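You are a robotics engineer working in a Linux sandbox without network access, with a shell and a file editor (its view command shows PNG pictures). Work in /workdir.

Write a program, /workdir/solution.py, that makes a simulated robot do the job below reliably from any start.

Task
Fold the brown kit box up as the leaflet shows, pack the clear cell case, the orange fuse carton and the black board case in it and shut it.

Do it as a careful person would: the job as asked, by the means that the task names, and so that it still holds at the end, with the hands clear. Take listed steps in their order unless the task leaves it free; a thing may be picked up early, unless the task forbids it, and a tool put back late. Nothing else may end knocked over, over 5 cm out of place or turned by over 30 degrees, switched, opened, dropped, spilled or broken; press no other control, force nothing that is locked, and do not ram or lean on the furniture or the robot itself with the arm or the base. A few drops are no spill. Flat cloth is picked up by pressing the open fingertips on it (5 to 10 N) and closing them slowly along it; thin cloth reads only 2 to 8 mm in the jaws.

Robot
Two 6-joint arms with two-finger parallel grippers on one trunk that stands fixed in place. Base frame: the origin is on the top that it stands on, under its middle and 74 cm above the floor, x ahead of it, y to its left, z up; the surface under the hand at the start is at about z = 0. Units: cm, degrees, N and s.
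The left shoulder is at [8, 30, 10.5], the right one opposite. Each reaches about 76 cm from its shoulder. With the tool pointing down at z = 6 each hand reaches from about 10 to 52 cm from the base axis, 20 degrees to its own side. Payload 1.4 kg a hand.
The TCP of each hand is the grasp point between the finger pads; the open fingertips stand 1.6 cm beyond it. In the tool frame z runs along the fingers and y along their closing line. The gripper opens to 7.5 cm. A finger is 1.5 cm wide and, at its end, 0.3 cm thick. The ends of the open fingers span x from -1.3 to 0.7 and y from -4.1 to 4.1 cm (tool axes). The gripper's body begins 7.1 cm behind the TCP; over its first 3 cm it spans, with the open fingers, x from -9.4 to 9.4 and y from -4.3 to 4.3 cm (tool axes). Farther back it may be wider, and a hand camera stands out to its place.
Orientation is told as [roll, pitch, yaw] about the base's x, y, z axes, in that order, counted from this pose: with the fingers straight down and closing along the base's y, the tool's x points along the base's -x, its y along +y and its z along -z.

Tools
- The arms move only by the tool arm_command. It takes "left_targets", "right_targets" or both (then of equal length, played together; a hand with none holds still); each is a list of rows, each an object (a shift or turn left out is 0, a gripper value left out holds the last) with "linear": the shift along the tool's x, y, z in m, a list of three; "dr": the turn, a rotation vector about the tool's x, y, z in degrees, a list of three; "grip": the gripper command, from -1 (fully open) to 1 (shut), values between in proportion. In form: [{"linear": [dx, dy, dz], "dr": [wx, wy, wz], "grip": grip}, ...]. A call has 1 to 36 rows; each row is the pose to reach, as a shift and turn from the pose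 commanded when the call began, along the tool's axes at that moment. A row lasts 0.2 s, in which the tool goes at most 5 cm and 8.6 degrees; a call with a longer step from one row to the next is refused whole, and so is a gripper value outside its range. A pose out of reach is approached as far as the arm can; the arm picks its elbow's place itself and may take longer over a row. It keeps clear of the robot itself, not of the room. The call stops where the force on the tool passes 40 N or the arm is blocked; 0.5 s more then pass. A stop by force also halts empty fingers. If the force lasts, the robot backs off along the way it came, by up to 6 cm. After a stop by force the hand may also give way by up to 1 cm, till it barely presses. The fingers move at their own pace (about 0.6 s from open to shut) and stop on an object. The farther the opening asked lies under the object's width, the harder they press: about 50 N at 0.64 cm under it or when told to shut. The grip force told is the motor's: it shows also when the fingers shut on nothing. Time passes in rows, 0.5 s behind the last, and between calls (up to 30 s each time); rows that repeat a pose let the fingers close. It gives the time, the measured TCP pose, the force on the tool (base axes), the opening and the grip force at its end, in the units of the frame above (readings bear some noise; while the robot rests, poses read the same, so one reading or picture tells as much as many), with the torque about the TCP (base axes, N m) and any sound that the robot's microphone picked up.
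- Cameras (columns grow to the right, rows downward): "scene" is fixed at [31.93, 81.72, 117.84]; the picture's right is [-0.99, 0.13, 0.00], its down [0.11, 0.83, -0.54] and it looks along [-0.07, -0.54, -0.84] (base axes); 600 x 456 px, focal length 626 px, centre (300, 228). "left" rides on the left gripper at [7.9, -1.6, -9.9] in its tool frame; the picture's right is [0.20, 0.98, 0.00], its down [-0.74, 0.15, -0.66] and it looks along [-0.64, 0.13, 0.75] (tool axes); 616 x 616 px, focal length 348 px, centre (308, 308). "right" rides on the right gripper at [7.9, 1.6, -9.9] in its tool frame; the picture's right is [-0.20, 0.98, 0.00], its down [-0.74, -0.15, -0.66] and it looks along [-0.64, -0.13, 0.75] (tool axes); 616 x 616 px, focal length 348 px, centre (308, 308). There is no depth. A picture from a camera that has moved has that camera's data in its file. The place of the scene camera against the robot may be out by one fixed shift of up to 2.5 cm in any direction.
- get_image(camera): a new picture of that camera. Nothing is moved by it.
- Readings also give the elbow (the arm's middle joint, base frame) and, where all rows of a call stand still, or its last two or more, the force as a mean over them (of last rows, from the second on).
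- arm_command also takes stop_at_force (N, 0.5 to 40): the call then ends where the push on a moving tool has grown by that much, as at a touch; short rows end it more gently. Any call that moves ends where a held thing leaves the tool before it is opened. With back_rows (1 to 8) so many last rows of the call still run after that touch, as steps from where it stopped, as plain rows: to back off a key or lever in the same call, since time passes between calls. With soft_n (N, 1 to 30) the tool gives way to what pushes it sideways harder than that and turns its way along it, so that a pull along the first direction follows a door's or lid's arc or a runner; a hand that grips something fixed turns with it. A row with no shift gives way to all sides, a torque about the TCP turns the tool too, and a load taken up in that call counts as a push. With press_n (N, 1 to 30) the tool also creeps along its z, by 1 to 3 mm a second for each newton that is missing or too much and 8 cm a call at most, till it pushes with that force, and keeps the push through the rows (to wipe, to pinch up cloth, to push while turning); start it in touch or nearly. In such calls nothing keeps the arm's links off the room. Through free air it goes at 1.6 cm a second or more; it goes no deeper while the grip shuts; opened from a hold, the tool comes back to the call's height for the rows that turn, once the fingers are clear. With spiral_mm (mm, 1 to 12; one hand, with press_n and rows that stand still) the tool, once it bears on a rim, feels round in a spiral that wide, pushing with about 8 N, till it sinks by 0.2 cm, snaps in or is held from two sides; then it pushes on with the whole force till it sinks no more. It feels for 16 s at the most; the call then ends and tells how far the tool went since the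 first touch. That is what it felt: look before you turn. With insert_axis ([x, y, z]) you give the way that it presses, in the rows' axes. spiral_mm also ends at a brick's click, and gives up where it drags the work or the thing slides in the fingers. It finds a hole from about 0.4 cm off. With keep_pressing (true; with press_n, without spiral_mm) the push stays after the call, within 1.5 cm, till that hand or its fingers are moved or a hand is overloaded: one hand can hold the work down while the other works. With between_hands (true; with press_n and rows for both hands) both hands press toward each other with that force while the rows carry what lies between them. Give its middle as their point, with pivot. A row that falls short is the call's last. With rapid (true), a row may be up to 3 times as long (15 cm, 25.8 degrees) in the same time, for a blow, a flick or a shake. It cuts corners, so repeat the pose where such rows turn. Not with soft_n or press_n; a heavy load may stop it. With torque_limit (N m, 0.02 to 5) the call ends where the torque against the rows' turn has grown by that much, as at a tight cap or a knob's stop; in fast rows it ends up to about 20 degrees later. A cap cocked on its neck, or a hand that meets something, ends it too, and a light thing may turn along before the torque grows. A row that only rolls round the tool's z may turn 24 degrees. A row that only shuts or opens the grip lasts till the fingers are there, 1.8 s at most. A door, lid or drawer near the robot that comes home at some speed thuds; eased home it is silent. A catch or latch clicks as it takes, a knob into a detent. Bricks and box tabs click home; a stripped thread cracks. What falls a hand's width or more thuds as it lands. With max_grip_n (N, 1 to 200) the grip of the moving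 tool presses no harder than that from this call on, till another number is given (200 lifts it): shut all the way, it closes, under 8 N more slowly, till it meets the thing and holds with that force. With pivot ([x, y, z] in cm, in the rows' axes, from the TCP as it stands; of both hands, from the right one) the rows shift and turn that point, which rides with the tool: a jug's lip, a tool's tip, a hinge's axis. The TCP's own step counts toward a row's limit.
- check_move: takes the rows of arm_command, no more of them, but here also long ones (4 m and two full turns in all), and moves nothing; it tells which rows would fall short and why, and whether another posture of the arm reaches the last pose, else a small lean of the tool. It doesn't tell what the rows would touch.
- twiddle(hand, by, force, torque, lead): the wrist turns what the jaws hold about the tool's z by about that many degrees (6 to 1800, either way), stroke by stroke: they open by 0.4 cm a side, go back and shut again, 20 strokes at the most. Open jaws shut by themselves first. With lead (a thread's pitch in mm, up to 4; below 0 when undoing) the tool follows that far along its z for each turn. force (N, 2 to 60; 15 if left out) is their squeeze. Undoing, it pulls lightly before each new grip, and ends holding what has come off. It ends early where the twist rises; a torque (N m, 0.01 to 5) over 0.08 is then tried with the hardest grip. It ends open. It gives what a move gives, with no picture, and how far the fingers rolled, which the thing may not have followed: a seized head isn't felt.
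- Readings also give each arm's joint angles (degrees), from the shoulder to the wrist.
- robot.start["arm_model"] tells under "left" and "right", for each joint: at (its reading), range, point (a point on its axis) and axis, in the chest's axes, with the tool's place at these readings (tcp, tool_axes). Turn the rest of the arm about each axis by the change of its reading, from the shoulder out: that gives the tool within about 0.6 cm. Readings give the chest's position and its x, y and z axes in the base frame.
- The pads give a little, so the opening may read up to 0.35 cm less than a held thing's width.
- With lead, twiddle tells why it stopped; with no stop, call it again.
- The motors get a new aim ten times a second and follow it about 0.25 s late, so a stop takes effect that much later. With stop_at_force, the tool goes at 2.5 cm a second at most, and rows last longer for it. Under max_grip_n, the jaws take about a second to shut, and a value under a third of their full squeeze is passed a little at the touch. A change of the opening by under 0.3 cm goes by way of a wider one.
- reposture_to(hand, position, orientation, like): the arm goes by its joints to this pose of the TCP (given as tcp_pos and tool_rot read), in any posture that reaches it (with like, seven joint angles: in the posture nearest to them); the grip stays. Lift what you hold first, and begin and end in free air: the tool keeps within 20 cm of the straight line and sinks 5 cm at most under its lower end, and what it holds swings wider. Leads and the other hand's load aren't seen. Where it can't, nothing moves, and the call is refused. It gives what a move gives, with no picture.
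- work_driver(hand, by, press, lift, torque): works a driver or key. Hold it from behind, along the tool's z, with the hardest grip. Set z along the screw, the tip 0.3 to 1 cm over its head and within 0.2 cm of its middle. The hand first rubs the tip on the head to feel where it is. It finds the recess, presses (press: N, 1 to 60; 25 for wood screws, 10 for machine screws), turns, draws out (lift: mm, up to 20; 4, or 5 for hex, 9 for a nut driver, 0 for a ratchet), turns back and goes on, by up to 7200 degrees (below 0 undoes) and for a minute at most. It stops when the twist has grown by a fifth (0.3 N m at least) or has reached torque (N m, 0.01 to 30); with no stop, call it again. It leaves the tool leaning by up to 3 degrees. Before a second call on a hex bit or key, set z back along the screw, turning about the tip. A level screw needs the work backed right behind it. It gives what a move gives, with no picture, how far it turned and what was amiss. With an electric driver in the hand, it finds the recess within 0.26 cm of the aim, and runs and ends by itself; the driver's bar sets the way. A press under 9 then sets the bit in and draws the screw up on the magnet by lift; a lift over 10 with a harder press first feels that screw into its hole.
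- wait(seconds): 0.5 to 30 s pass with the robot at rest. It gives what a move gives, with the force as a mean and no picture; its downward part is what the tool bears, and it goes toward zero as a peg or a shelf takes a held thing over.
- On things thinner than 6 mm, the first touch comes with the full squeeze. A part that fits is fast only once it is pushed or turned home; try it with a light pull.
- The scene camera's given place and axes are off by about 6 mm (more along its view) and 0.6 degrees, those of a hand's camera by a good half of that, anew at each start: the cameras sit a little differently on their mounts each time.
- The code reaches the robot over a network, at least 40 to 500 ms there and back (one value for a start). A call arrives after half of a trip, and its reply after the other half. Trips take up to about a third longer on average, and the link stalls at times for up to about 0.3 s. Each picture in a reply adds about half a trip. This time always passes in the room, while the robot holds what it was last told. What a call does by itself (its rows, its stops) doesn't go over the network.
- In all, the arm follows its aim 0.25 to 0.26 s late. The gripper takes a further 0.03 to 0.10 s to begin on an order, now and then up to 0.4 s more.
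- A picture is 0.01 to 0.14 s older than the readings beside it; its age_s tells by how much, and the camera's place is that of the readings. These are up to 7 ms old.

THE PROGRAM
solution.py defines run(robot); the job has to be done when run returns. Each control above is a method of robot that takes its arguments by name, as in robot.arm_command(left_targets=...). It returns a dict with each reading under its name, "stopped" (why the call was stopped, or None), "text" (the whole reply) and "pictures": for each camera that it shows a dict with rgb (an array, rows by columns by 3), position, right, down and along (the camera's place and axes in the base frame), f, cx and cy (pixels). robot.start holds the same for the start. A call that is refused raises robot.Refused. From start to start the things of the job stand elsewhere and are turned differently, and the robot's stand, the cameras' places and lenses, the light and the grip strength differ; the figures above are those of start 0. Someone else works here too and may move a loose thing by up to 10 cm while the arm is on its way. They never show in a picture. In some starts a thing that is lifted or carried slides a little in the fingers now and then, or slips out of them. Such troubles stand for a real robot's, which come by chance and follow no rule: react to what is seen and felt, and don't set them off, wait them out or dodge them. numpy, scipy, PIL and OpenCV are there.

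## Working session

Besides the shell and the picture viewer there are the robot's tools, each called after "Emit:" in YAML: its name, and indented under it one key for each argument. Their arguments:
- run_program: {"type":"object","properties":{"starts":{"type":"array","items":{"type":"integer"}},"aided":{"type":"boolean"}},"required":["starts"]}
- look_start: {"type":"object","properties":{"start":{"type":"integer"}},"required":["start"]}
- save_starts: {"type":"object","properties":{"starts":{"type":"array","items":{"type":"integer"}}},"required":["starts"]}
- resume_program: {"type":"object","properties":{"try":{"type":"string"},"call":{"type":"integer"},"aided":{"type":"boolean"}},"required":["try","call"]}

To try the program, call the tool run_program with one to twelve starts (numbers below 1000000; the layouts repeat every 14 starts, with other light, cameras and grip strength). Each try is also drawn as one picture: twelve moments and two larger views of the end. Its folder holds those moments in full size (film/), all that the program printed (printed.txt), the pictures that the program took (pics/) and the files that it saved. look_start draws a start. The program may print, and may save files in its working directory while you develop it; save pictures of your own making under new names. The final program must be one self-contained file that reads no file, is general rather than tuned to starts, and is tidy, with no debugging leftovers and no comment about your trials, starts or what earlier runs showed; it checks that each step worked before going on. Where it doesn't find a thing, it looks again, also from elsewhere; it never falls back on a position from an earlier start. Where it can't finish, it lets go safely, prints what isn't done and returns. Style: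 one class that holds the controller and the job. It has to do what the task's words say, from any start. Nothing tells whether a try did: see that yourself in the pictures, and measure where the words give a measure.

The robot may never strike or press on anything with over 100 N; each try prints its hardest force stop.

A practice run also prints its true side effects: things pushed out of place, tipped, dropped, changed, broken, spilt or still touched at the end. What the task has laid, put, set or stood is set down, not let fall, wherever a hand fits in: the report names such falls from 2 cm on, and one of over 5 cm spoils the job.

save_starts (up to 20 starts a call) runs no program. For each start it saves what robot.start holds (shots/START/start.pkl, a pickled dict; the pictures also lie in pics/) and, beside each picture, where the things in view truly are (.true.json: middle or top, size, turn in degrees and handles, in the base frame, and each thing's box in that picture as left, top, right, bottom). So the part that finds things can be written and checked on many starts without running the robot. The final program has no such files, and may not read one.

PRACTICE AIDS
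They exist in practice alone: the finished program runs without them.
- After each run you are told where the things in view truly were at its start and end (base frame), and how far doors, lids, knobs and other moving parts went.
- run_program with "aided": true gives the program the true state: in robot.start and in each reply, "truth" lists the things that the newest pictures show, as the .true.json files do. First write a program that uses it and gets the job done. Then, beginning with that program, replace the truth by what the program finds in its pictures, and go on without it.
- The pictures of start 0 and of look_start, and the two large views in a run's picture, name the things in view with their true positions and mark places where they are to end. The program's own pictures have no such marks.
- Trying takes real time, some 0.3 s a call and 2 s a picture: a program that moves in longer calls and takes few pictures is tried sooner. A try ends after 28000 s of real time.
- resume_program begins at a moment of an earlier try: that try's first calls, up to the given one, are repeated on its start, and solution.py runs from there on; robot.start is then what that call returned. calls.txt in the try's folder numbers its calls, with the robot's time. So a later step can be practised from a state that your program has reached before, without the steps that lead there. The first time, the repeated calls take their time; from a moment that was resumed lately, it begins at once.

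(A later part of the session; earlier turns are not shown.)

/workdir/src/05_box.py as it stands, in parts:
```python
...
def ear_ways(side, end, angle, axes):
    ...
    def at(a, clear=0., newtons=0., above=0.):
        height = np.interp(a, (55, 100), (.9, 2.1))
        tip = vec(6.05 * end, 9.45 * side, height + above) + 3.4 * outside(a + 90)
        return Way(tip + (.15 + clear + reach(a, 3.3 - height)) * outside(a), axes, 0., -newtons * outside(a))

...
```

```bash
cd /workdir; cat src/40_shift.py dev/tail.py exp/e6.py dev/build.sh dev/dry.py
```

```text
    # ------------------------------------------------------------ moving the box and the things about
    def table_room(self, shape, poses, points):
        """Least gap, at each pose, between a thing's points and the trunk, the arms' bases, fixed things and points."""
        world = shape @ inverse(about(Z, poses[:, 2])) + (poses * vec(1, 1, 0))[:, None]
        gap = np.hypot(world[..., 0], world[..., 1]) - 5.5
        bases = np.hypot(world[..., 0] - 6, np.maximum(np.abs(np.abs(world[..., 1]) - 30) - 6, 0)) - 4.5
        gap = np.where(shape[:, 2] > .8, np.minimum(gap, bases), gap)
        for normals, offsets in self.blocks:
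            gap = np.minimum(gap, (world @ normals.T - offsets).max(-1))
        gap = gap.min(1)
        if len(points):
            gap = np.minimum(gap, gaps(world, np.zeros(len(shape)), points, np.zeros(len(points))) - .7)
        return gap

    def box_route(self, goal):
        """Poses that take the box to a goal with as much room as can be had on a short way."""
        shape, start = box_points((0, 0, 0), self.folds)[::2], self.pose
        things = self.obstacles('box') * vec(1, 1, 0)
        ends = self.table_room(shape, np.array([start, goal]), things)
        turn, best = wrap(goal[2] - start[2]), (-np.inf, None)
        for attempt in range(300):
            end = vec(goal[0], goal[1], start[2] + turn - (360 * np.sign(turn) if abs(turn) > 130 and attempt % 2 else 0))
            stops = [start + (end - start) * self.random.random() + self.random.normal(size=3) * vec(6, 6, 15)
                     for _ in range(0 if attempt < 2 else 1 + attempt % 3 // 2)]
            poses = glide([start, *sorted(stops, key=lambda p: abs(p[2] - start[2])), end], 5)
            gone = np.arange(len(poses))
            needed = np.minimum(2.5, np.minimum(ends[0] + .2 * gone, ends[1] + .2 * gone[::-1]))
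            score = 25 * min((self.table_room(shape, poses[::2], things) - needed[::2]).min(), 0) - len(poses)
            if score > best[0]:
                best = score, poses
            if attempt == 1 and best[0] == -len(best[1]):
                break
        return best[1]

    def box_grips(self):
        """Ways to take hold of the box: a standing side between the jaws, or else two fingertips on flat card."""
        standing = [SIDE[hand] for hand in HANDS if self.folds.get(hand + ' side', 0) > 55]
        if standing:
            return [Way(vec(0, 9.3 * side, 1.7), about(Y, lean) @ tool_axes(-Z, closing * Y), 3.5)
                    for side in standing for closing in (1, -1) for lean in (0, 20, -20, 35, -35)]
        places = [(vec(x, y, CARD), X) for x, y in ((0, 11), (0, -11), (17, 10.2), (17, -10.2))]
        places += [(vec(x, 0, CARD), Y) for x in (-12.7, -8.3, 8.3, 23.5)]
        return [Way(place, about(line, lean) @ tool_axes(-Z, closing * line), OPEN, -12 * Z)
                for place, line in places for closing in (1, -1) for lean in (0, 20, -20)]

    def shift_box(self, goal):
        """Slides the box over the table to a pose, taking hold as often as it needs."""
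        for _ in range(12):
            if np.linalg.norm((self.pose - goal)[:2]) < 1.2 and abs(wrap(self.pose[2] - goal[2])) < 3.5:
                return
            poses, best = self.box_route(goal), (0, None, None, None)
            for hand in HANDS:
                for grip in self.box_grips():
                    room = self.rate(hand, riding(grip, poses))[0]
                    room[0] = min(room[0], self.rate(hand, riding(grip._replace(tip=grip.tip + 5 * Z), poses[:1]))[0][0])
                    count = np.argmin(np.r_[room, 0] > .7)
                    score = count + min(room[:count].min(), 3) / 2 - 10 * (1 + grip.axes[2, 2]) if count > 1 else 0
                    if score > best[0]:
                        best = score, hand, grip, poses[:count]
            if best[1] is None:
                raise Trouble('no hand can move the box')
            self.slide(*best[1:])
        raise Trouble('the box does not get to its place')

    def slide(self, hand, grip, poses):
        pinch = not grip.force.any()
        above = grip._replace(tip=grip.tip + 5 * Z, force=0 * Z)
        self.clear_away(OTHER[hand])
        self.travel(hand, placed([above], self.pose)[0])
        if not self.box_is_there(hand):
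            return
        held = grip._replace(width=0.) if pinch else grip
        self.work({hand: [grip._replace(force=0 * Z), held, held]}, 1.5, max_grip_n=30)
        poses = poses - poses[0] + self.pose
        for first in range(0, len(poses) - 1, 5):
            ways = [placed([held], pose)[0] for pose in poses[first:first + 6]]
            pull = 0 if pinch else 4
            ways = [way._replace(force=way.force + pull * (way.tip - last.tip) / max(np.linalg.norm(way.tip - last.tip), .5))
                    for last, way in zip(ways, ways[1:])]
            moved = self.move({hand: ways + [ways[-1]._replace(force=held.force)]}, 1.5)
            self.pose = expected = poses[first:first + 6][-1]
            self.find_box(hand)
            if not moved or np.linalg.norm((self.pose - expected)[:2]) > 2 or abs(wrap(self.pose[2] - expected[2])) > 6:
                break
        now = self.aim[hand]._replace(width=grip.width, force=0 * Z)
        self.move({hand: [now, now, now._replace(tip=now.tip + 5 * Z)]})
        self.find_box(hand)

    def carry_plan(self, name, goal):
        """The hand, the grip and the poses on the way that take a thing to a goal, or None."""
        start, size, best = self.items[name], ITEMS[name].size, (.5, None)
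        points = self.obstacles(name)
        tall, shape = points[points[:, 2] > 5], item_points(name, (0, 0, 0)) + 4 * Z
        for attempt in range(60):
            stop = (start + goal) / 2 + self.random.normal(size=3) * (attempt > 0) * (5 + attempt / 4)
            for turn in wrap(goal[2] - start[2]) + vec(0, 180, -180):
                stop[2] = start[2] + turn / 2
                poses = glide([start, stop, vec(goal[0], goal[1], start[2] + turn)], 0, 3, 8)
                if self.table_room(shape, poses, tall).min() < 1:
                    continue
                for hand in HANDS:
                    for closing in (1, -1):
                        for lean in (0, 15, -15, 28, -28):
                            grip = Way(Z * max(.8, size[2] - 1.6), about(Y, lean) @ tool_axes(-Z, closing * Y), size[1])
                            room = self.rate(hand, riding(grip, poses[[0, -1]]), tall)[0].min()
                            if room > best[0]:
                                room = min(room, self.rate(hand, riding(grip._replace(tip=grip.tip + 5.5 * Z), poses), tall)[0].min())
                            score = min(room, 2) - abs(lean) / 60 - len(poses) / 200
                            if score > best[0]:
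                                best = score, (hand, grip, poses)
            if best[0] > 1 - attempt / 40 and best[1]:
                break
        return best[1]

    def carry(self, name, goal, floor=0., spread_=3.):
        """Picks a thing up and sets it down at a goal; tells whether it was still in the jaws there."""
        plan = self.carry_plan(name, goal)
        if plan is None:
            raise Trouble(f'no hand can carry the {name}')
        hand, grip, poses = plan

        def at(pose, height, width):
            return placed([grip._replace(tip=grip.tip + height * Z, width=width)], pose)[0]

        self.clear_away(OTHER[hand])
        self.travel(hand, at(poses[0], 5.5, OPEN))
        self.move({hand: [at(poses[0], 0, OPEN)]})
        self.move({hand: [at(poses[0], 0, 0)] * 2}, max_grip_n=25)
        self.move({hand: [at(pose, 5.5, 0) for pose in poses] + [at(poses[-1], floor, 0)]}, 2.5)
        self.move({hand: [at(poses[-1], floor, grip.width + spread_), at(poses[-1], 6, grip.width + spread_)]})
        self.items[name] = poses[-1]

    def clear_away(self, hand):
        if np.abs(self.wanted[hand] - PARKED).max() > 5:
            self.park(hand)


import pickle, time, os
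DRY=os.getcwd()=='/tmp/dry'
np.set_printoptions(precision=1,suppress=True,linewidth=170)
TN={'left side':'left side','right side':'right side','front wall':'front','wall top':'rim','inner wall':'inner','back wall':'back','lid':'lid','lid flap':'flap','left lid wing':'left wing','right lid wing':'right wing',**{f'{a} {b} ear':f'{a} {b} ear' for a in HANDS for b in ('front','back')}}
def short(n): return ''.join(w[0] for w in n.split()).upper() if ' ' in n else n
class Spy:
    def __init__(s,r,g): s.r=r; s.g=g; s.start=r.start; s.Refused=r.Refused; s.n=0; s.truth={}; s.note(r.start)
    def note(s,o):
        s.time=o.get('time_s',getattr(s,'time',0))
        for t in o.get('truth') or []: s.truth[t['name']]=t
    def __getattr__(s,k):
        def f(**kw):
            s.n+=1; o=getattr(s.r,k)(**kw); s.note(o)
            if k in('arm_command','wait','reposture_to'):
                extra=[l for l in o['text'].split('\n') if l and not l.startswith(('time_s','left_','right_','chest','left joints allow','right joints allow'))]
                if extra or o['stopped']: s.g.log('    !',o['stopped'],[e[:200] for e in extra])
            return o
        return f
class Dev(BoxPacker):
    def __init__(s,robot):
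        s.strict=True; s.logf=open('log.txt','w'); super().__init__(Spy(robot,s))
    def log(s,*a): print(f'#{s.robot.n} t{s.robot.time:.0f}',*a,file=s.logf,flush=True)
    def send(s,paths,**kw):
        ok=super().send(paths,**kw)
        if not ok and s.strict: s.log('FAILED',{h:(p[0][0],p[0][-1]) for h,p in paths.items()},s.tl()); raise Trouble('move failed')
        return ok
    def cal9(s):
        for h in HANDS:
            x=pickle.load(open(f'/workdir/dev/cal9_{h}.pkl','rb'))['x']; e=s.errors[h]
            e[:6]=x[:6]; e[6:12]=x[12:18]; e[12:15]=x[30:33]; e[15:18]=x[33:36]/5; e[18:21]=x[24:27]; s.aim[h]=s.here(h)
    def tfolds(s): return {TN[n[14:]]:t['now'] for n,t in s.robot.truth.items() if 'now' in t and n[14:] in TN}
    def tpose(s):
        t=s.robot.truth['brown kit box']; return vec(t['centre'][0],t['centre'][1],wrap(t['yaw']+90))
    def cheat(s,pic=True):
        if pic: s.robot.get_image(camera='scene')
        s.pose=s.tpose(); s.folds=s.tfolds()
    def tl(s):
        t=s.robot.truth.get('brown kit box')
        if not t: return ''
        return s.changed()+f" box{s.tpose()}"+(f" tilt{t['tilt']} z{t['centre'][2]}" if t['tilt'] or t['centre'][2]>.25 else '')
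    def changed(s):
        now=s.tfolds(); old=s.__dict__.setdefault('seen',{}); out=[]
            if abs(v-old.get(k,0))>1.5: out.append(f'{short(k)}={v:.0f}'); old[k]=v
        return ' '.join(out)
    def st(s,tag,*hands):
        R,t=frame_of(s.pose); out=[]
        for h in hands:
            w=s.here(h); out.append(f"{h[0]} {R.T@(w.tip-t)} e{R.T@(w.tip-s.aim[h].tip)} F{(R.T@vec(*s.readings[h+'_ft_force'])).round(0)} w{w.width:.1f}")
        s.log(tag,*out,'|',s.tl())
    def shot(s,c,name):
        P=s.robot.get_image(camera=c)['pictures'][c]; cv2.imwrite(name+'.png',P['rgb'][::-1,::-1,::-1] if c!='scene' else P['rgb'][...,::-1])
    # stand-ins for the eyes
    def cheat_all(s):
        s.cheat(); T=s.robot.truth
        s.items={n:vec(*T[n]['centre'][:2],T[n]['yaw']+90) for n in ITEMS if n in T}
        s.blocks=[block(T[n]['centre'],T[n]['yaw'],T[n]['size'],sl) for n,sl in (('leaflet',22),('parts bin',0)) if n in T]
    def box_is_there(s,hand): return True
    def find_box(s,hand):
        want=s.pose
        if not DRY: s.cheat(False)
        s.log('found',hand,'wanted',want,'is',s.pose)
    def slide(s,hand,grip,poses):
        s.log('slide',hand,grip.tip,grip.axes[:,2],len(poses)); super().slide(hand,grip,poses)
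    def begin(s):
        s.cal9(); s.cheat_all()
        for h in HANDS:
            if np.abs(s.wanted[h]-PARKED).max()>6: s.rise(h,10 if s.robot.time<5 else 3); s.park(h)
            s.settle(h)
    def take(s,step):
        f={k:v for k,v in s.folds.items() if k!=step}
        room,hand,stages,hold=s.best_plan(s.pose,s.options(step),f)
        w=next(iter(stages.values()))[0]; s.log('PLAN',step,round(room,1),hand,'x',w.axes[:,0],w.finger,'hold',hold.tip,hold.axes[:,2])
        o=OTHER[hand]; s.clear_away(hand); s.hold=hold
        if hold is not None:
            up=hold._replace(tip=hold.tip+HOVER,force=0*Z); s.travel(o,placed([up],s.pose)[0])
            s.work({o:[up._replace(tip=hold.tip+Z),hold._replace(force=0*Z),hold._replace(force=hold.force*Z)]},1.2); s.st('hold',o)
        first=next(iter(stages.values()))[0]
        s.travel(hand,placed([first],s.pose)[0])
        return hand,o,stages
    def done(s,hand,**folds):
        s.rise(OTHER[hand],3.5); s.park(hand)
        if DRY: s.folds.update(folds)
        else: s.cheat()
        s.log('DONE',s.tl())
    def slipped(s,h):
        f=s.aim[h].force*vec(1,1,0); return not DRY and (s.here(h).tip-s.aim[h].tip)@unit(f)>2.2
    def prise(s,h,o,S,need=1):
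        for k in range(5):
            s.work({h:S['down']},1.5); s.work({h:S['bite'],o:[s.hold]},.5); s.st('bite',h)
            if not s.slipped(h):
                s.work({h:S['lift']},.2 if k else .12); s.st('lift',h)
                if not s.slipped(h):
                    if k>=need: return True
                    s.pause(2.5)
            s.work({h:S['let go']},1.5); s.st('let go',h)
        raise Trouble('prise')
    def crease(s,h,S,t):
        o=OTHER[h]
        s.work({h:S['sweep'],o:[s.hold._replace(force=s.hold.force*Z)]},.5); s.st('sweep',h); s.pause(t); s.work({h:S['back']},1); s.st('back',h)
    def tip(s,end,angle,t):
        room,h,S,need=s.tip_plan(s.pose,s.folds,end,angle); s.log('TIP',round(room,1),h,S['down'][1].tip,S['down'][1].axes[:,2])
        s.park(OTHER[h],need); s.travel(h,placed(S['down'],s.pose)[0]); s.work({h:S['down'][1:]}); s.work({h:S['tip'][:1]*2},max_grip_n=200); s.st('pinch',h)
        s.work({h:S['tip']}); s.st('tipped',h); s.pause(t); s.work({h:S['tip'][::-1]}); s.st('down',h); s.work({h:S['down'][::-1]}); 
        if not DRY: s.cheat()
        s.log('DONE',s.tl())
def guarded(f):
    def run(robot):
        try: f(robot)
        except Trouble as e: print('TROUBLE',e); open('log.txt','a').write(f'TROUBLE {e}\n')
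    return run
@guarded
def run(robot):
    g=Dev(robot); g.begin()
    if DRY: g.pose=vec(23.7,12.9,169); g.folds={'left side':82,'right side':80,'left front ear':90,'left back ear':90}; g.items={}
    def ear(step):
        h,o,S=g.take(step); g.work({h:S['down']}); g.crease(h,S,5.5); g.done(h,**{step:90})
        if g.folds[step]<70: raise Trouble('ear')
    ear('right back ear')
    g.shift_box(vec(21,15,90))
    ear('right front ear')
    g.tip(-1,50,3)
    h,o,S=g.take('front')
    g.work({h:S['under']},1.); g.st('under',h)
    for w in S['raise']: g.work({h:[w]},.5); g.st('raise',h)
    g.pause(2); g.work({h:S['behind']}); g.st('behind',h)
    for k in ('roll','tuck','pinch'):
        for w in S[k]: g.work({h:[w]},.7); g.st(k,h)
    g.pause(2); g.st('pinched',h); g.work({h:S['off']}); g.done(h)
#!/bin/bash
# build.sh [experiment.py]: with an experiment, adds the dev tail
cd /workdir
if [ -n "$1" ]; then cat src/[0-8]*.py dev/tail.py "$1" > solution.py; else cat src/*.py > solution.py; fi
python3 -c "import ast;ast.parse(open('solution.py').read())"
"""dry run of solution.py on a purely kinematic stand-in: python3 dev/dry.py START"""
import sys,os,pickle,json,glob,runpy,numpy as np
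from scipy.spatial.transform import Rotation as Rot
D=np.diag([-1.,1,-1])
class Fake:
    class Refused(Exception): pass
    def __init__(s,k):
        s.start=pickle.load(open(f'/workdir/shots/{k}/start.pkl','rb')); s.o={k:v for k,v in s.start.items()}
        T={}
        for f in glob.glob(f'/workdir/shots/{k}/pics/*.true.json'):
            J=json.load(open(f))
            for t in (J if isinstance(J,list) else J['things']): T[t['name']]=t
        s.start['truth']=s.o['truth']=list(T.values()); s.o['stopped']=None; s.o['text']=''; s.dry=True
    def arm_command(s,**kw):
        for h in ('left','right'):
            rows=kw.get(h+'_targets')
            if not rows: continue
            assert len(rows)<=36
            p=np.array(s.o[h+'_tcp_pos']); R=Rot.from_euler('xyz',s.o[h+'_tool_rot'],degrees=True).as_matrix()@D
            L=np.array([[0,0,0]]+[r['linear'] for r in rows])*100; assert np.linalg.norm(np.diff(L,axis=0),axis=1).max()<5,'step'
            A=Rot.from_rotvec([[0,0,0]]+[r['dr'] for r in rows],degrees=True); assert (A[:-1].inv()*A[1:]).magnitude().max()<np.radians(8.6),'turn'
            s.o[h+'_tcp_pos']=list(p+R@L[-1]); s.o[h+'_tool_rot']=list(Rot.from_matrix(R@A[-1].as_matrix()@D).as_euler('xyz',degrees=True))
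            s.o[h+'_gripper_width']=(1-rows[-1]['grip'])*3.75; n=len(rows)
        s.o['time_s']+=.2*n+.5
        return dict(s.o)
    def reposture_to(s,hand,position,orientation,like=None): s.o[hand+'_tcp_pos']=position; s.o[hand+'_tool_rot']=orientation; return dict(s.o)
    def wait(s,seconds): s.o['time_s']+=seconds; return dict(s.o)
    def get_image(s,camera): return dict(s.o)
    def check_move(s,**kw): return dict(s.o)
os.makedirs('/tmp/dry',exist_ok=True); os.chdir('/tmp/dry')
runpy.run_path('/workdir/solution.py')['run'](Fake(int(sys.argv[1])))
```

```bash
cd /workdir; ls runs | tail -5; ls start0/pics
```

```text
029_start9
030_start9
031_start9
032_start9
033_start9
000_left.json
000_left.png
000_right.json
000_right.png
000_scene.json
000_scene.png
```

View /workdir/start0/pics/000_scene.png

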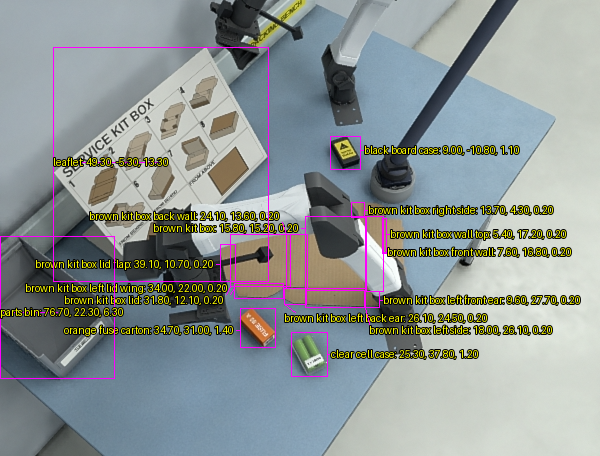

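```bash
cd /workdir; for r in 030 031 032 033; do echo == $r; tail -22 runs/${r}_start9/log.txt | cut -c1-200; done; cat exp/e7.py; cat dev/st.py dev/scan.py dev/load.py
```

```text
== 030
#58 t520 hold l [ 2.3 -1.7 -0.2] e[ 0.3  0.3 -0.5] F[-1. -2. 25.] w0.0 | LS=81 LBE=89 LFE=92 rim=1 RS=80 inner=1 RBE=20 RFE=13 LW=1 box[21.1 14.9 90. ]
#61 t530 bite r [-11.9   2.    0.3] e[0.5 0.8 0. ] F[-24.   1.   6.] w4.7 | LS=81 LBE=89 LFE=92 rim=1 RS=80 inner=1 RBE=20 RFE=13 LW=1 box[21.1 14.9 90. ]
#62 t536 lift r [-11.7   2.2   1. ] e[-0.3  1.  -1.8] F[-21.   1.   1.] w4.6 | LS=81 LBE=89 LFE=92 rim=7 RS=80 inner=7 RBE=20 RFE=13 LW=1 box[21.1 15.  90. ]
#63 t541 held r [-11.6   2.2   1. ] e[-0.2  1.  -1.8] F[-21.   1.   2.] w4.6 | LS=81 LBE=89 LFE=92 rim=7 RS=80 inner=7 RBE=20 RFE=13 LW=1 box[21.1 15.1 89. ]
#64 t543 let go r [-12.1   1.3   3.8] e[0.3 0.1 0. ] F[ 5. -1.  2.] w4.5 | LS=81 LBE=89 LFE=92 rim=1 RS=76 inner=1 RBE=20 RFE=14 LW=1 box[21.1 15.1 89. ]
#65 t546 under r [-12.3   1.8   0.8] e[ 0.1  0.6 -0. ] F[-14.   4.   3.] w4.5 | LS=81 LBE=89 LFE=92 RS=76 RBE=20 RFE=14 LW=1 box[21.1 15.1 89. ]
#66 t547 raise r [-12.2   1.7   1.5] e[ 0.1  0.5 -0.2] F[-7.  1. -5.] w4.5 | LS=81 LBE=89 LFE=92 front=3 rim=1 RS=76 inner=1 RBE=20 RFE=14 LW=1 box[21.1 15.1 89. ]
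#67 t548 raise r [-8.9  0.8  4.5] e[ 3.  -0.4  1.9] F[-2. -1. -3.] w4.5 | LS=81 LBE=89 LFE=92 RS=74 inner=1 RBE=20 RFE=14 LW=1 box[21.1 15.1 89. ]
#68 t550 raise r [-7.9  0.8  5.7] e[ 3.3 -0.4  1.8] F[-5.  1. -2.] w4.5 | LS=81 LBE=89 LFE=92 RS=74 inner=1 RBE=20 RFE=14 LW=1 box[21.1 15.1 89. ]
#69 t552 raise r [-7.   1.1  6.4] e[ 2.5 -0.1  1.2] F[-6.  1. -2.] w4.5 | LS=81 LBE=89 LFE=92 RS=74 inner=1 RBE=20 RFE=14 LW=1 box[21.1 15.1 89. ]
#70 t554 raise r [-3.7  1.3  7.6] e[2.6 0.1 1.2] F[-5.  1. -2.] w4.5 | LS=81 LBE=89 LFE=92 RS=74 inner=1 RBE=20 RFE=14 LW=1 box[21.1 15.1 89. ]
#71 t556 raise r [-1.2  1.3  8.1] e[2.5 0.1 1.3] F[-6.  2. -1.] w4.5 | LS=81 LBE=89 LFE=92 RS=74 inner=1 RBE=20 RFE=14 LW=1 box[21.1 15.1 89. ]
#73 t562 behind r [-16.7   1.2   2.5] e[ 0.  -0.   0.1] F[1. 1. 3.] w3.6 | LS=81 LBE=89 LFE=92 RS=74 inner=1 RBE=20 RFE=14 LW=1 box[21.1 15.1 89. ]
#74 t564 roll r [-12.3   1.3   3.6] e[0.9 0.1 0.3] F[-7.  1. -2.] w3.6 | LS=81 LBE=89 LFE=92 RS=74 inner=1 RBE=20 RFE=14 LW=1 box[21.1 15.1 89. ]
#75 t566 roll r [-7.9  1.2  5.5] e[2.3 0.  0.6] F[-8.  1. -3.] w3.6 | LS=81 LBE=89 LFE=92 RS=74 inner=1 RBE=20 RFE=14 LW=1 box[21.1 15.1 89. ]
#76 t568 roll r [-4.4  1.1  5.9] e[ 3.8 -0.1  0.8] F[-10.   3.  -3.] w3.6 | LS=81 LBE=89 LFE=92 RS=74 inner=1 RBE=20 RFE=14 LW=1 box[21.1 15.1 89. ]
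#77 t569 roll r [-2.1  1.   6. ] e[ 3.7 -0.2  0.9] F[-6.  1. -3.] w3.6 | LS=81 LBE=89 LFE=92 RS=74 inner=1 RBE=20 RFE=14 LW=1 box[21.1 15.1 89. ]
#78 t570 tuck r [-5.4  1.7  2. ] e[ 0.2  0.5 -1.5] F[1. 0. 1.] w3.6 | LS=81 LBE=89 LFE=92 RS=74 inner=1 RBE=20 RFE=14 LW=1 box[21.1 15.1 89. ]
#79 t572 tuck r [-5.8  1.7  0.4] e[ 0.   0.5 -0.9] F[ 2. -0.  2.] w3.2 | LS=81 LBE=89 LFE=92 RS=74 inner=1 RBE=20 RFE=14 LW=1 box[21.1 15.1 89. ]
#80 t574 pinch r [-5.8  1.2  1.1] e[ 0.3  0.  -0.2] F[ 1.  0. -0.] w0.0 | LS=81 LBE=89 LFE=92 RS=74 inner=1 RBE=20 RFE=14 LW=1 box[21.1 15.1 89. ]
#81 t577 pinched r [-5.8  1.2  1.1] e[ 0.3  0.  -0.2] F[ 5. -1. -0.] w0.0 | LS=81 LBE=89 LFE=92 RS=74 inner=1 RBE=20 RFE=14 LW=1 box[21.1 15.1 89. ]
#85 t588 DONE LS=81 LBE=89 LFE=92 RS=74 inner=1 RBE=20 RFE=14 LW=1 box[21.1 15.1 89. ]
== 031
#2 t415     ! None ['left hand out of reach, approached as far as the arm can: row 5 (row 5: joint 4 at its end (1 is at the shoulder); short by 0.4 cm and 0.0 degrees)']
#2 t415 FAILED {'left': (array([ 25.8,  21.9,  96.7,  73. ,  85.2, 103.7]), array([ 25.5,  19.3,  83.6,  88.2,  85.3, 103.3]))} LFE=92 RS=80 LS=81 LBE=90 box[ 23.7  12.9 169. ]
TROUBLE move failed
== 032
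#5 t422 PLAN right back ear 0.7 left x [0.8 0.6 0.1] 0 hold [-2.   4.   0.3] [-0.2  0.  -1. ]
#7 t429 hold r [-1.9  4.1  0.3] e[ 0.1  0.1 -0. ] F[-2. -4. 16.] w0.0 | LFE=92 RS=80 LS=81 LBE=90 box[ 23.7  12.9 169. ]
#10 t438 sweep l [ 7.2 -7.6  1.5] e[ 3.1 -1.5 -0.6] F[ 8. -5.  1.] w0.0 | RS=94 RBE=41 box[ 24.8  12.6 164. ]
#12 t447 back l [ 9.1 -6.9  4.4] e[0.1 0.  0.1] F[-2.  0. -3.] w0.0 | RS=80 RBE=21 box[ 24.6  12.4 166. ]
#15 t452 DONE  box[ 24.6  12.4 166. ]
TROUBLE ear
== 033
#5 t422 PLAN right back ear 0.7 left x [0.8 0.6 0.1] 0 hold [-2.   4.   0.3] [-0.2  0.  -1. ]
#7 t429 hold r [-1.9  4.1  0.3] e[ 0.1  0.1 -0. ] F[-2. -3. 15.] w0.0 | LFE=92 RS=80 LS=81 LBE=90 box[ 23.7  12.9 169. ]
#9 t433 down l [  9.5 -11.8   0.8] e[ 0.1  0.  -0.1] F[-1.  2.  2.] w0.0 |  box[ 23.7  12.9 169. ]
#11 t435 sweep l [  9.5 -11.2   0.9] e[ 0.1  0.1 -0. ] F[-2. -2.  1.] w0.0 |  box[ 23.7  12.9 169. ]
#12 t436 sweep l [  9.4 -10.6   0.9] e[-0.1  0.1 -0. ] F[-2. -2.  1.] w0.0 |  box[ 23.7  12.9 169. ]
#13 t437 sweep l [  9.4 -10.1   0.9] e[-0.1  0.2  0. ] F[-3. -4. -1.] w0.0 |  box[ 23.7  12.9 169. ]
#14 t438 sweep l [ 9.3 -9.6  1. ] e[-0.2  0.1  0.1] F[-1. -4.  3.] w0.0 | RBE=7 box[ 23.7  12.9 169. ]
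#15 t439 sweep l [ 9.3 -8.9  1.1] e[-0.2  0.3  0.2] F[-2. -5.  2.] w0.0 | RS=85 RBE=14 box[ 23.7  12.9 169. ]
#17 t440 sweep l [ 9.2 -8.4  1.1] e[-0.2  0.4  0.2] F[-0. -4.  0.] w0.0 | RBE=22 box[ 23.7  12.9 169. ]
#18 t441 sweep l [ 9. -8.  1.] e[-0.2  0.3  0.1] F[ 1. -3.  1.] w0.0 | RS=88 RBE=29 box[ 23.7  12.9 169. ]
#19 t442 sweep l [ 9.  -7.6  0.9] e[-0.1  0.3 -0. ] F[4. 1. 1.] w0.0 | RS=90 RBE=34 box[ 23.7  12.9 169. ]
#21 t444 sweep l [ 9.  -7.2  0.8] e[ 0.   0.1 -0.1] F[ 1. -4. -3.] w0.0 | RS=92 RBE=38 box[ 23.7  12.9 169. ]
#22 t444 sweep l [ 9.  -7.1  0.9] e[ 0.2 -0.1 -0.3] F[ 5. -3. -3.] w0.0 |  box[ 23.7  12.9 169. ]
#23 t445 sweep l [ 9.  -7.1  1. ] e[ 0.4 -0.5 -0.4] F[ 5. -6. -3.] w0.0 |  box[ 23.7  12.9 169. ]
#24 t446 sweep l [ 9.  -7.1  1. ] e[ 0.8 -0.7 -0.6] F[ 4. -3. -3.] w0.0 |  box[ 23.7  12.9 169. ]
#25 t447 sweep l [ 9.  -7.1  1.1] e[ 1.2 -0.9 -0.7] F[ 9. -7. -3.] w0.0 | RS=94 box[ 23.7  12.9 169. ]
#26 t448 sweep l [ 9.  -7.1  1.1] e[ 1.5 -1.2 -0.8] F[ 5. -8. -3.] w0.0 |  box[ 23.7  12.9 169. ]
@guarded
def run(robot):
    g=Dev(robot); g.begin()
    h,o,S=g.take('right back ear'); g.work({h:S['down']}); g.st('down',h); g.shot(h,'a0')
    rows=between(S['down'][-1],S['sweep'][:5],.6)
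    for k,w in enumerate(rows):
        g.work({h:[w]},.5); g.st('sweep',h)
        if k in (4,7): g.shot(h,f'a{k}')
exec(open('/workdir/dev/load.py').read())
g=BoxPacker(Fake(0))
g.blocks=[b for k in (0,3,6,9,10) for b in blocks_of(truths(k))]
S={'left side':80,'right side':80}; Ea={f'{a} {b} ear':80 for a in HANDS for b in ('front','back')}; Fr={'front':90,'rim':90,'inner':90}
steps={'left side':{'right side':80},'right side':{'left side':80},**{e:{**S,**{k:80 for k in Ea if k!=e}} for e in Ea},'front':{**S,**Ea},'back':{**S,**Ea,**Fr},'left wing':{**S,**Ea,**Fr,'right wing':90},'right wing':{**S,**Ea,**Fr,'left wing':90},'flap':{**S,**Ea,**Fr,'left wing':90,'right wing':90},'shut':{}}
O={s:g.options(s) for s in steps}
def flat_room(pose,f={}):
    P=box_points(pose,f)
    return min(np.hypot(P[:,0],P[:,1]).min()-5.5,*[(P@n.T-o).max(1).min() for n,o in g.blocks])
def ev(pose):
    a,b=flat_room(pose),flat_room(pose,{**S,**Ea,**Fr})
    return [g.best_plan(pose,O[s],f)[:2] if (a if k<7 else b)>0 else (-9,None) for k,(s,f) in enumerate(steps.items())]
if __name__=='__main__':
  t=time.time()
  for pose in [(27,14,-120),(24,16,-105),(24,10,-100),(25,2,-90),(25,10,70)]:
    print(pose,round(flat_room(pose),1),' '.join(f'{(h or "-")[0]}{r:.1f}' for r,h in ev(pose)))
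  print(time.time()-t)
import sys
__name__='x'
exec(open('/tmp/st.py').read())
part=int(sys.argv[1]); out={}
poses=[(x,y,a) for a in range(-180,180,15) for x in range(12,37,3) for y in range(-3,31,3)]
poses=[p for p in poses if flat_room(p,{**S,**Ea,**Fr})>0]
print(len(poses),flush=True)
for p in poses[part::2]:
    out[p]=ev(p); pickle.dump(out,open(f'/tmp/scan{part}.pkl','wb'))
import glob,pickle,json,time,sys
for _f in [None]:
    _src=''.join(open(f).read() for f in sorted(glob.glob('/workdir/src/*.py')))
    exec(compile(_src,'/workdir/build.py','exec')); open('/workdir/build.py','w').write(_src)
np.set_printoptions(precision=2,suppress=True,linewidth=170)
class Fake:
    def __init__(s,k): s.start=pickle.load(open(f'/workdir/shots/{k}/start.pkl','rb'))
def truths(k):
    T={}
    for f in glob.glob(f'/workdir/shots/{k}/pics/*.true.json'):
        J=json.load(open(f))
        for t in (J if isinstance(J,list) else J['things']): T[t['name']]=t
    return T
def blocks_of(T):
    B=[]
    if 'leaflet' in T: t=T['leaflet']; B.append(block(t['centre'],t['yaw'],t['size'],22))
    if 'parts bin' in T: t=T['parts bin']; B.append(block(t['centre'],t['yaw'],t['size']))
    return B
```

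```bash
cd /workdir; export OMP_NUM_THREADS=1; sed -i 's/height = np.interp(a, (55, 100), (.9, 2.1))/height = np.interp(a, (0, 70), (.9, 2.4))/' src/05_box.py; dev/build.sh exp/e6.py; time python3 dev/dry.py 9; grep -E "PLAN|TIP|TROUBLE" /tmp/dry/log.txt
```

```text
#7 t8 PLAN right back ear 0.7 left x [0.8 0.6 0.1] 0 hold [-2.   4.   0.3] [-0.2  0.  -1. ]
#24 t53 PLAN right front ear 2.0 right x [0.8 0.6 0.1] 0 hold [13.   4.   0.3] [ 0.   0.2 -1. ]
#33 t84 TIP 1.8 left [-3.3 -9.4  1.3] [-0.4  0.  -0.9]
#40 t102 PLAN front 1.7 right x [ 0. -1.  0.] 1 hold [3.5 0.  0.3] [-0.4  0.2 -0.9]
real	0m3.726s
user	0m2.960s
sys	0m0.504s
```

Emit:
resume_program:
  try: "030_start9"
  call: 136
  aided: true

```text
start 9: the program ran to its end; ended at 452 s after 15 calls; force stops 0; side effects: none; picture: runs/034_start9/film.png
truly, at the start (base frame, cm): brown kit box middle [20.9, -14.1, 0.2], turned 139.0 degrees; clear cell case middle [0.9, -11.5, 1.2], turned 148.0 degrees; brown kit box inside top [20.8, -14.3, 0.3], turned 139.0 degrees; orange fuse carton middle [20.2, 21.5, 1.4], turned -114.0 degrees; black board case middle [10.8, -47.2, 1.1], turned 38.0 degrees; parts bin middle [53.5, 35.0, 6.3], turned -90.0 degrees; brown kit box left side middle [29.2, -21.5, 0.2], turned to 0.0 degrees (shut 90.0, open 0.0); brown kit box left front ear middle [34.8, -15.1, 0.2], turned to 0.0 degrees (shut 90.0, open 0.0); brown kit box left back ear middle [23.7, -27.7, 0.2], turned to 0.0 degrees (shut 90.0, open 0.0); leaflet middle [54.7, -15.6, 13.3], turned -85.0 degrees; brown kit box left lid wing middle [17.6, -33.2, 0.2], turned to 0.0 degrees (shut 90.0, open 0.0); brown kit box front wall middle [26.4, -7.8, 0.2], turned to -0.0 degrees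 (shut 90.0, open 0.0); brown kit box back wall middle [15.3, -20.4, 0.2], turned to -0.0 degrees (shut 90.0, open 0.0); brown kit box wall top middle [27.9, -6.1, 0.2], turned to -0.0 degrees (shut 90.0, open 0.0); brown kit box inner wall middle [29.4, -4.4, 0.2], turned to 0.0 degrees (shut 90.0, open 0.0); brown kit box lid middle [10.2, -26.3, 0.2], turned to -0.0 degrees (shut 90.0, open 0.0)
truly, at the end (base frame, cm): brown kit box middle [24.5, 12.5, 0.2], turned 75.0 degrees; clear cell case middle [21.6, -48.1, 1.2], turned 30.0 degrees; brown kit box inside top [24.3, 12.6, 0.3], turned 75.0 degrees; black board case middle [10.8, -47.2, 1.1], turned 38.0 degrees; brown kit box left front ear middle [28.5, 4.2, 2.5], turned to 91.7 degrees (shut 90.0, open 0.0); brown kit box left side middle [22.1, 3.4, 2.1], turned to 80.9 degrees (shut 90.0, open 0.0); brown kit box left back ear middle [16.7, 7.1, 2.4], turned to 89.5 degrees (shut 90.0, open 0.0); brown kit box front wall middle [32.6, 10.4, 0.2], turned to 0.3 degrees (shut 90.0, open 0.0); brown kit box wall top middle [34.8, 9.9, 0.2], turned to 0.3 degrees (shut 90.0, open 0.0); brown kit box back wall middle [16.3, 14.6, 0.2], turned to 0.0 degrees (shut 90.0, open 0.0); brown kit box inner wall middle [37.0, 9.3, 0.2], turned to 0.1 degrees (shut 90.0, open 0.0); brown kit box right side middle [26.8, 21.7, 2.1], turned to 80.0 degrees (shut 90.0, open 0.0); brown kit box right front ear middle [35.1, 19.6, 2.1], turned to -1.2 degrees (shut 90.0, open 0.0); brown kit box right back ear middle [18.8, 23.0, 2.2], turned to 21.6 degrees (shut 90.0, open 0.0); brown kit box lid middle [8.7, 16.6, 0.2], turned to 0.3 degrees (shut 90.0, open 0.0); brown kit box left lid wing middle [6.0, 6.9, 0.2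], turned to 0.6 degrees (shut 90.0, open 0.0)
truly, parts that move: brown kit box left side turns from 90 (shut) to 0 (open) degrees: 0 at the start, 0 to 80.9 on the way, 80.9 at the end; brown kit box left front ear turns from 90 (shut) to 0 (open) degrees: 0 at the start, 0 to 91.8 on the way, 91.7 at the end; brown kit box left back ear turns from 90 (shut) to 0 (open) degrees: 0 at the start, 0 to 89.5 on the way, 89.5 at the end; brown kit box left lid wing turns from 90 (shut) to 0 (open) degrees: 0 at the start, 0 to 0.6 on the way, 0.6 at the end; brown kit box front wall turns from 90 (shut) to 0 (open) degrees: -0 at the start, -0 to 0.3 on the way, 0.3 at the end; brown kit box back wall turns from 90 (shut) to 0 (open) degrees: -0 at the start, -0 to 0.1 on the way, 0 at the end; brown kit box wall top turns from 90 (shut) to 0 (open) degrees: -0 at the start, -0 to 0.3 on the way, 0.3 at the end; brown kit box inner wall turns from 90 (shut) to 0 (open) degrees: 0 at the start, 0 to 0.1 on the way, 0.1 at the end
TROUBLE ear
```

```bash
cd /workdir; d=$(ls -d runs/* | tail -1); cut -c1-170 $d/log.txt
```

```text
#5 t422 PLAN right back ear 0.7 left x [0.8 0.6 0.1] 0 hold [-2.   4.   0.3] [-0.2  0.  -1. ]
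#7 t429 hold r [-1.8  4.1  0.3] e[ 0.2  0.1 -0. ] F[-1. -1. 14.] w0.0 | LFE=92 RS=80 LS=81 LBE=90 box[ 23.7  12.9 169. ]
#10 t439 sweep l [ 7.3 -7.8  1.9] e[ 3.4 -1.4 -0.5] F[ 7. -3. -1.] w0.0 | RS=94 RBE=42 box[ 24.6  12.7 164. ]
#12 t448 back l [ 8.5 -6.8  5.4] e[ 0.  -0.1  0. ] F[-0. -0. -3.] w0.0 | RS=80 RBE=22 box[ 24.5  12.5 165. ]
#15 t452 DONE  box[ 24.5  12.5 165. ]
TROUBLE ear
```

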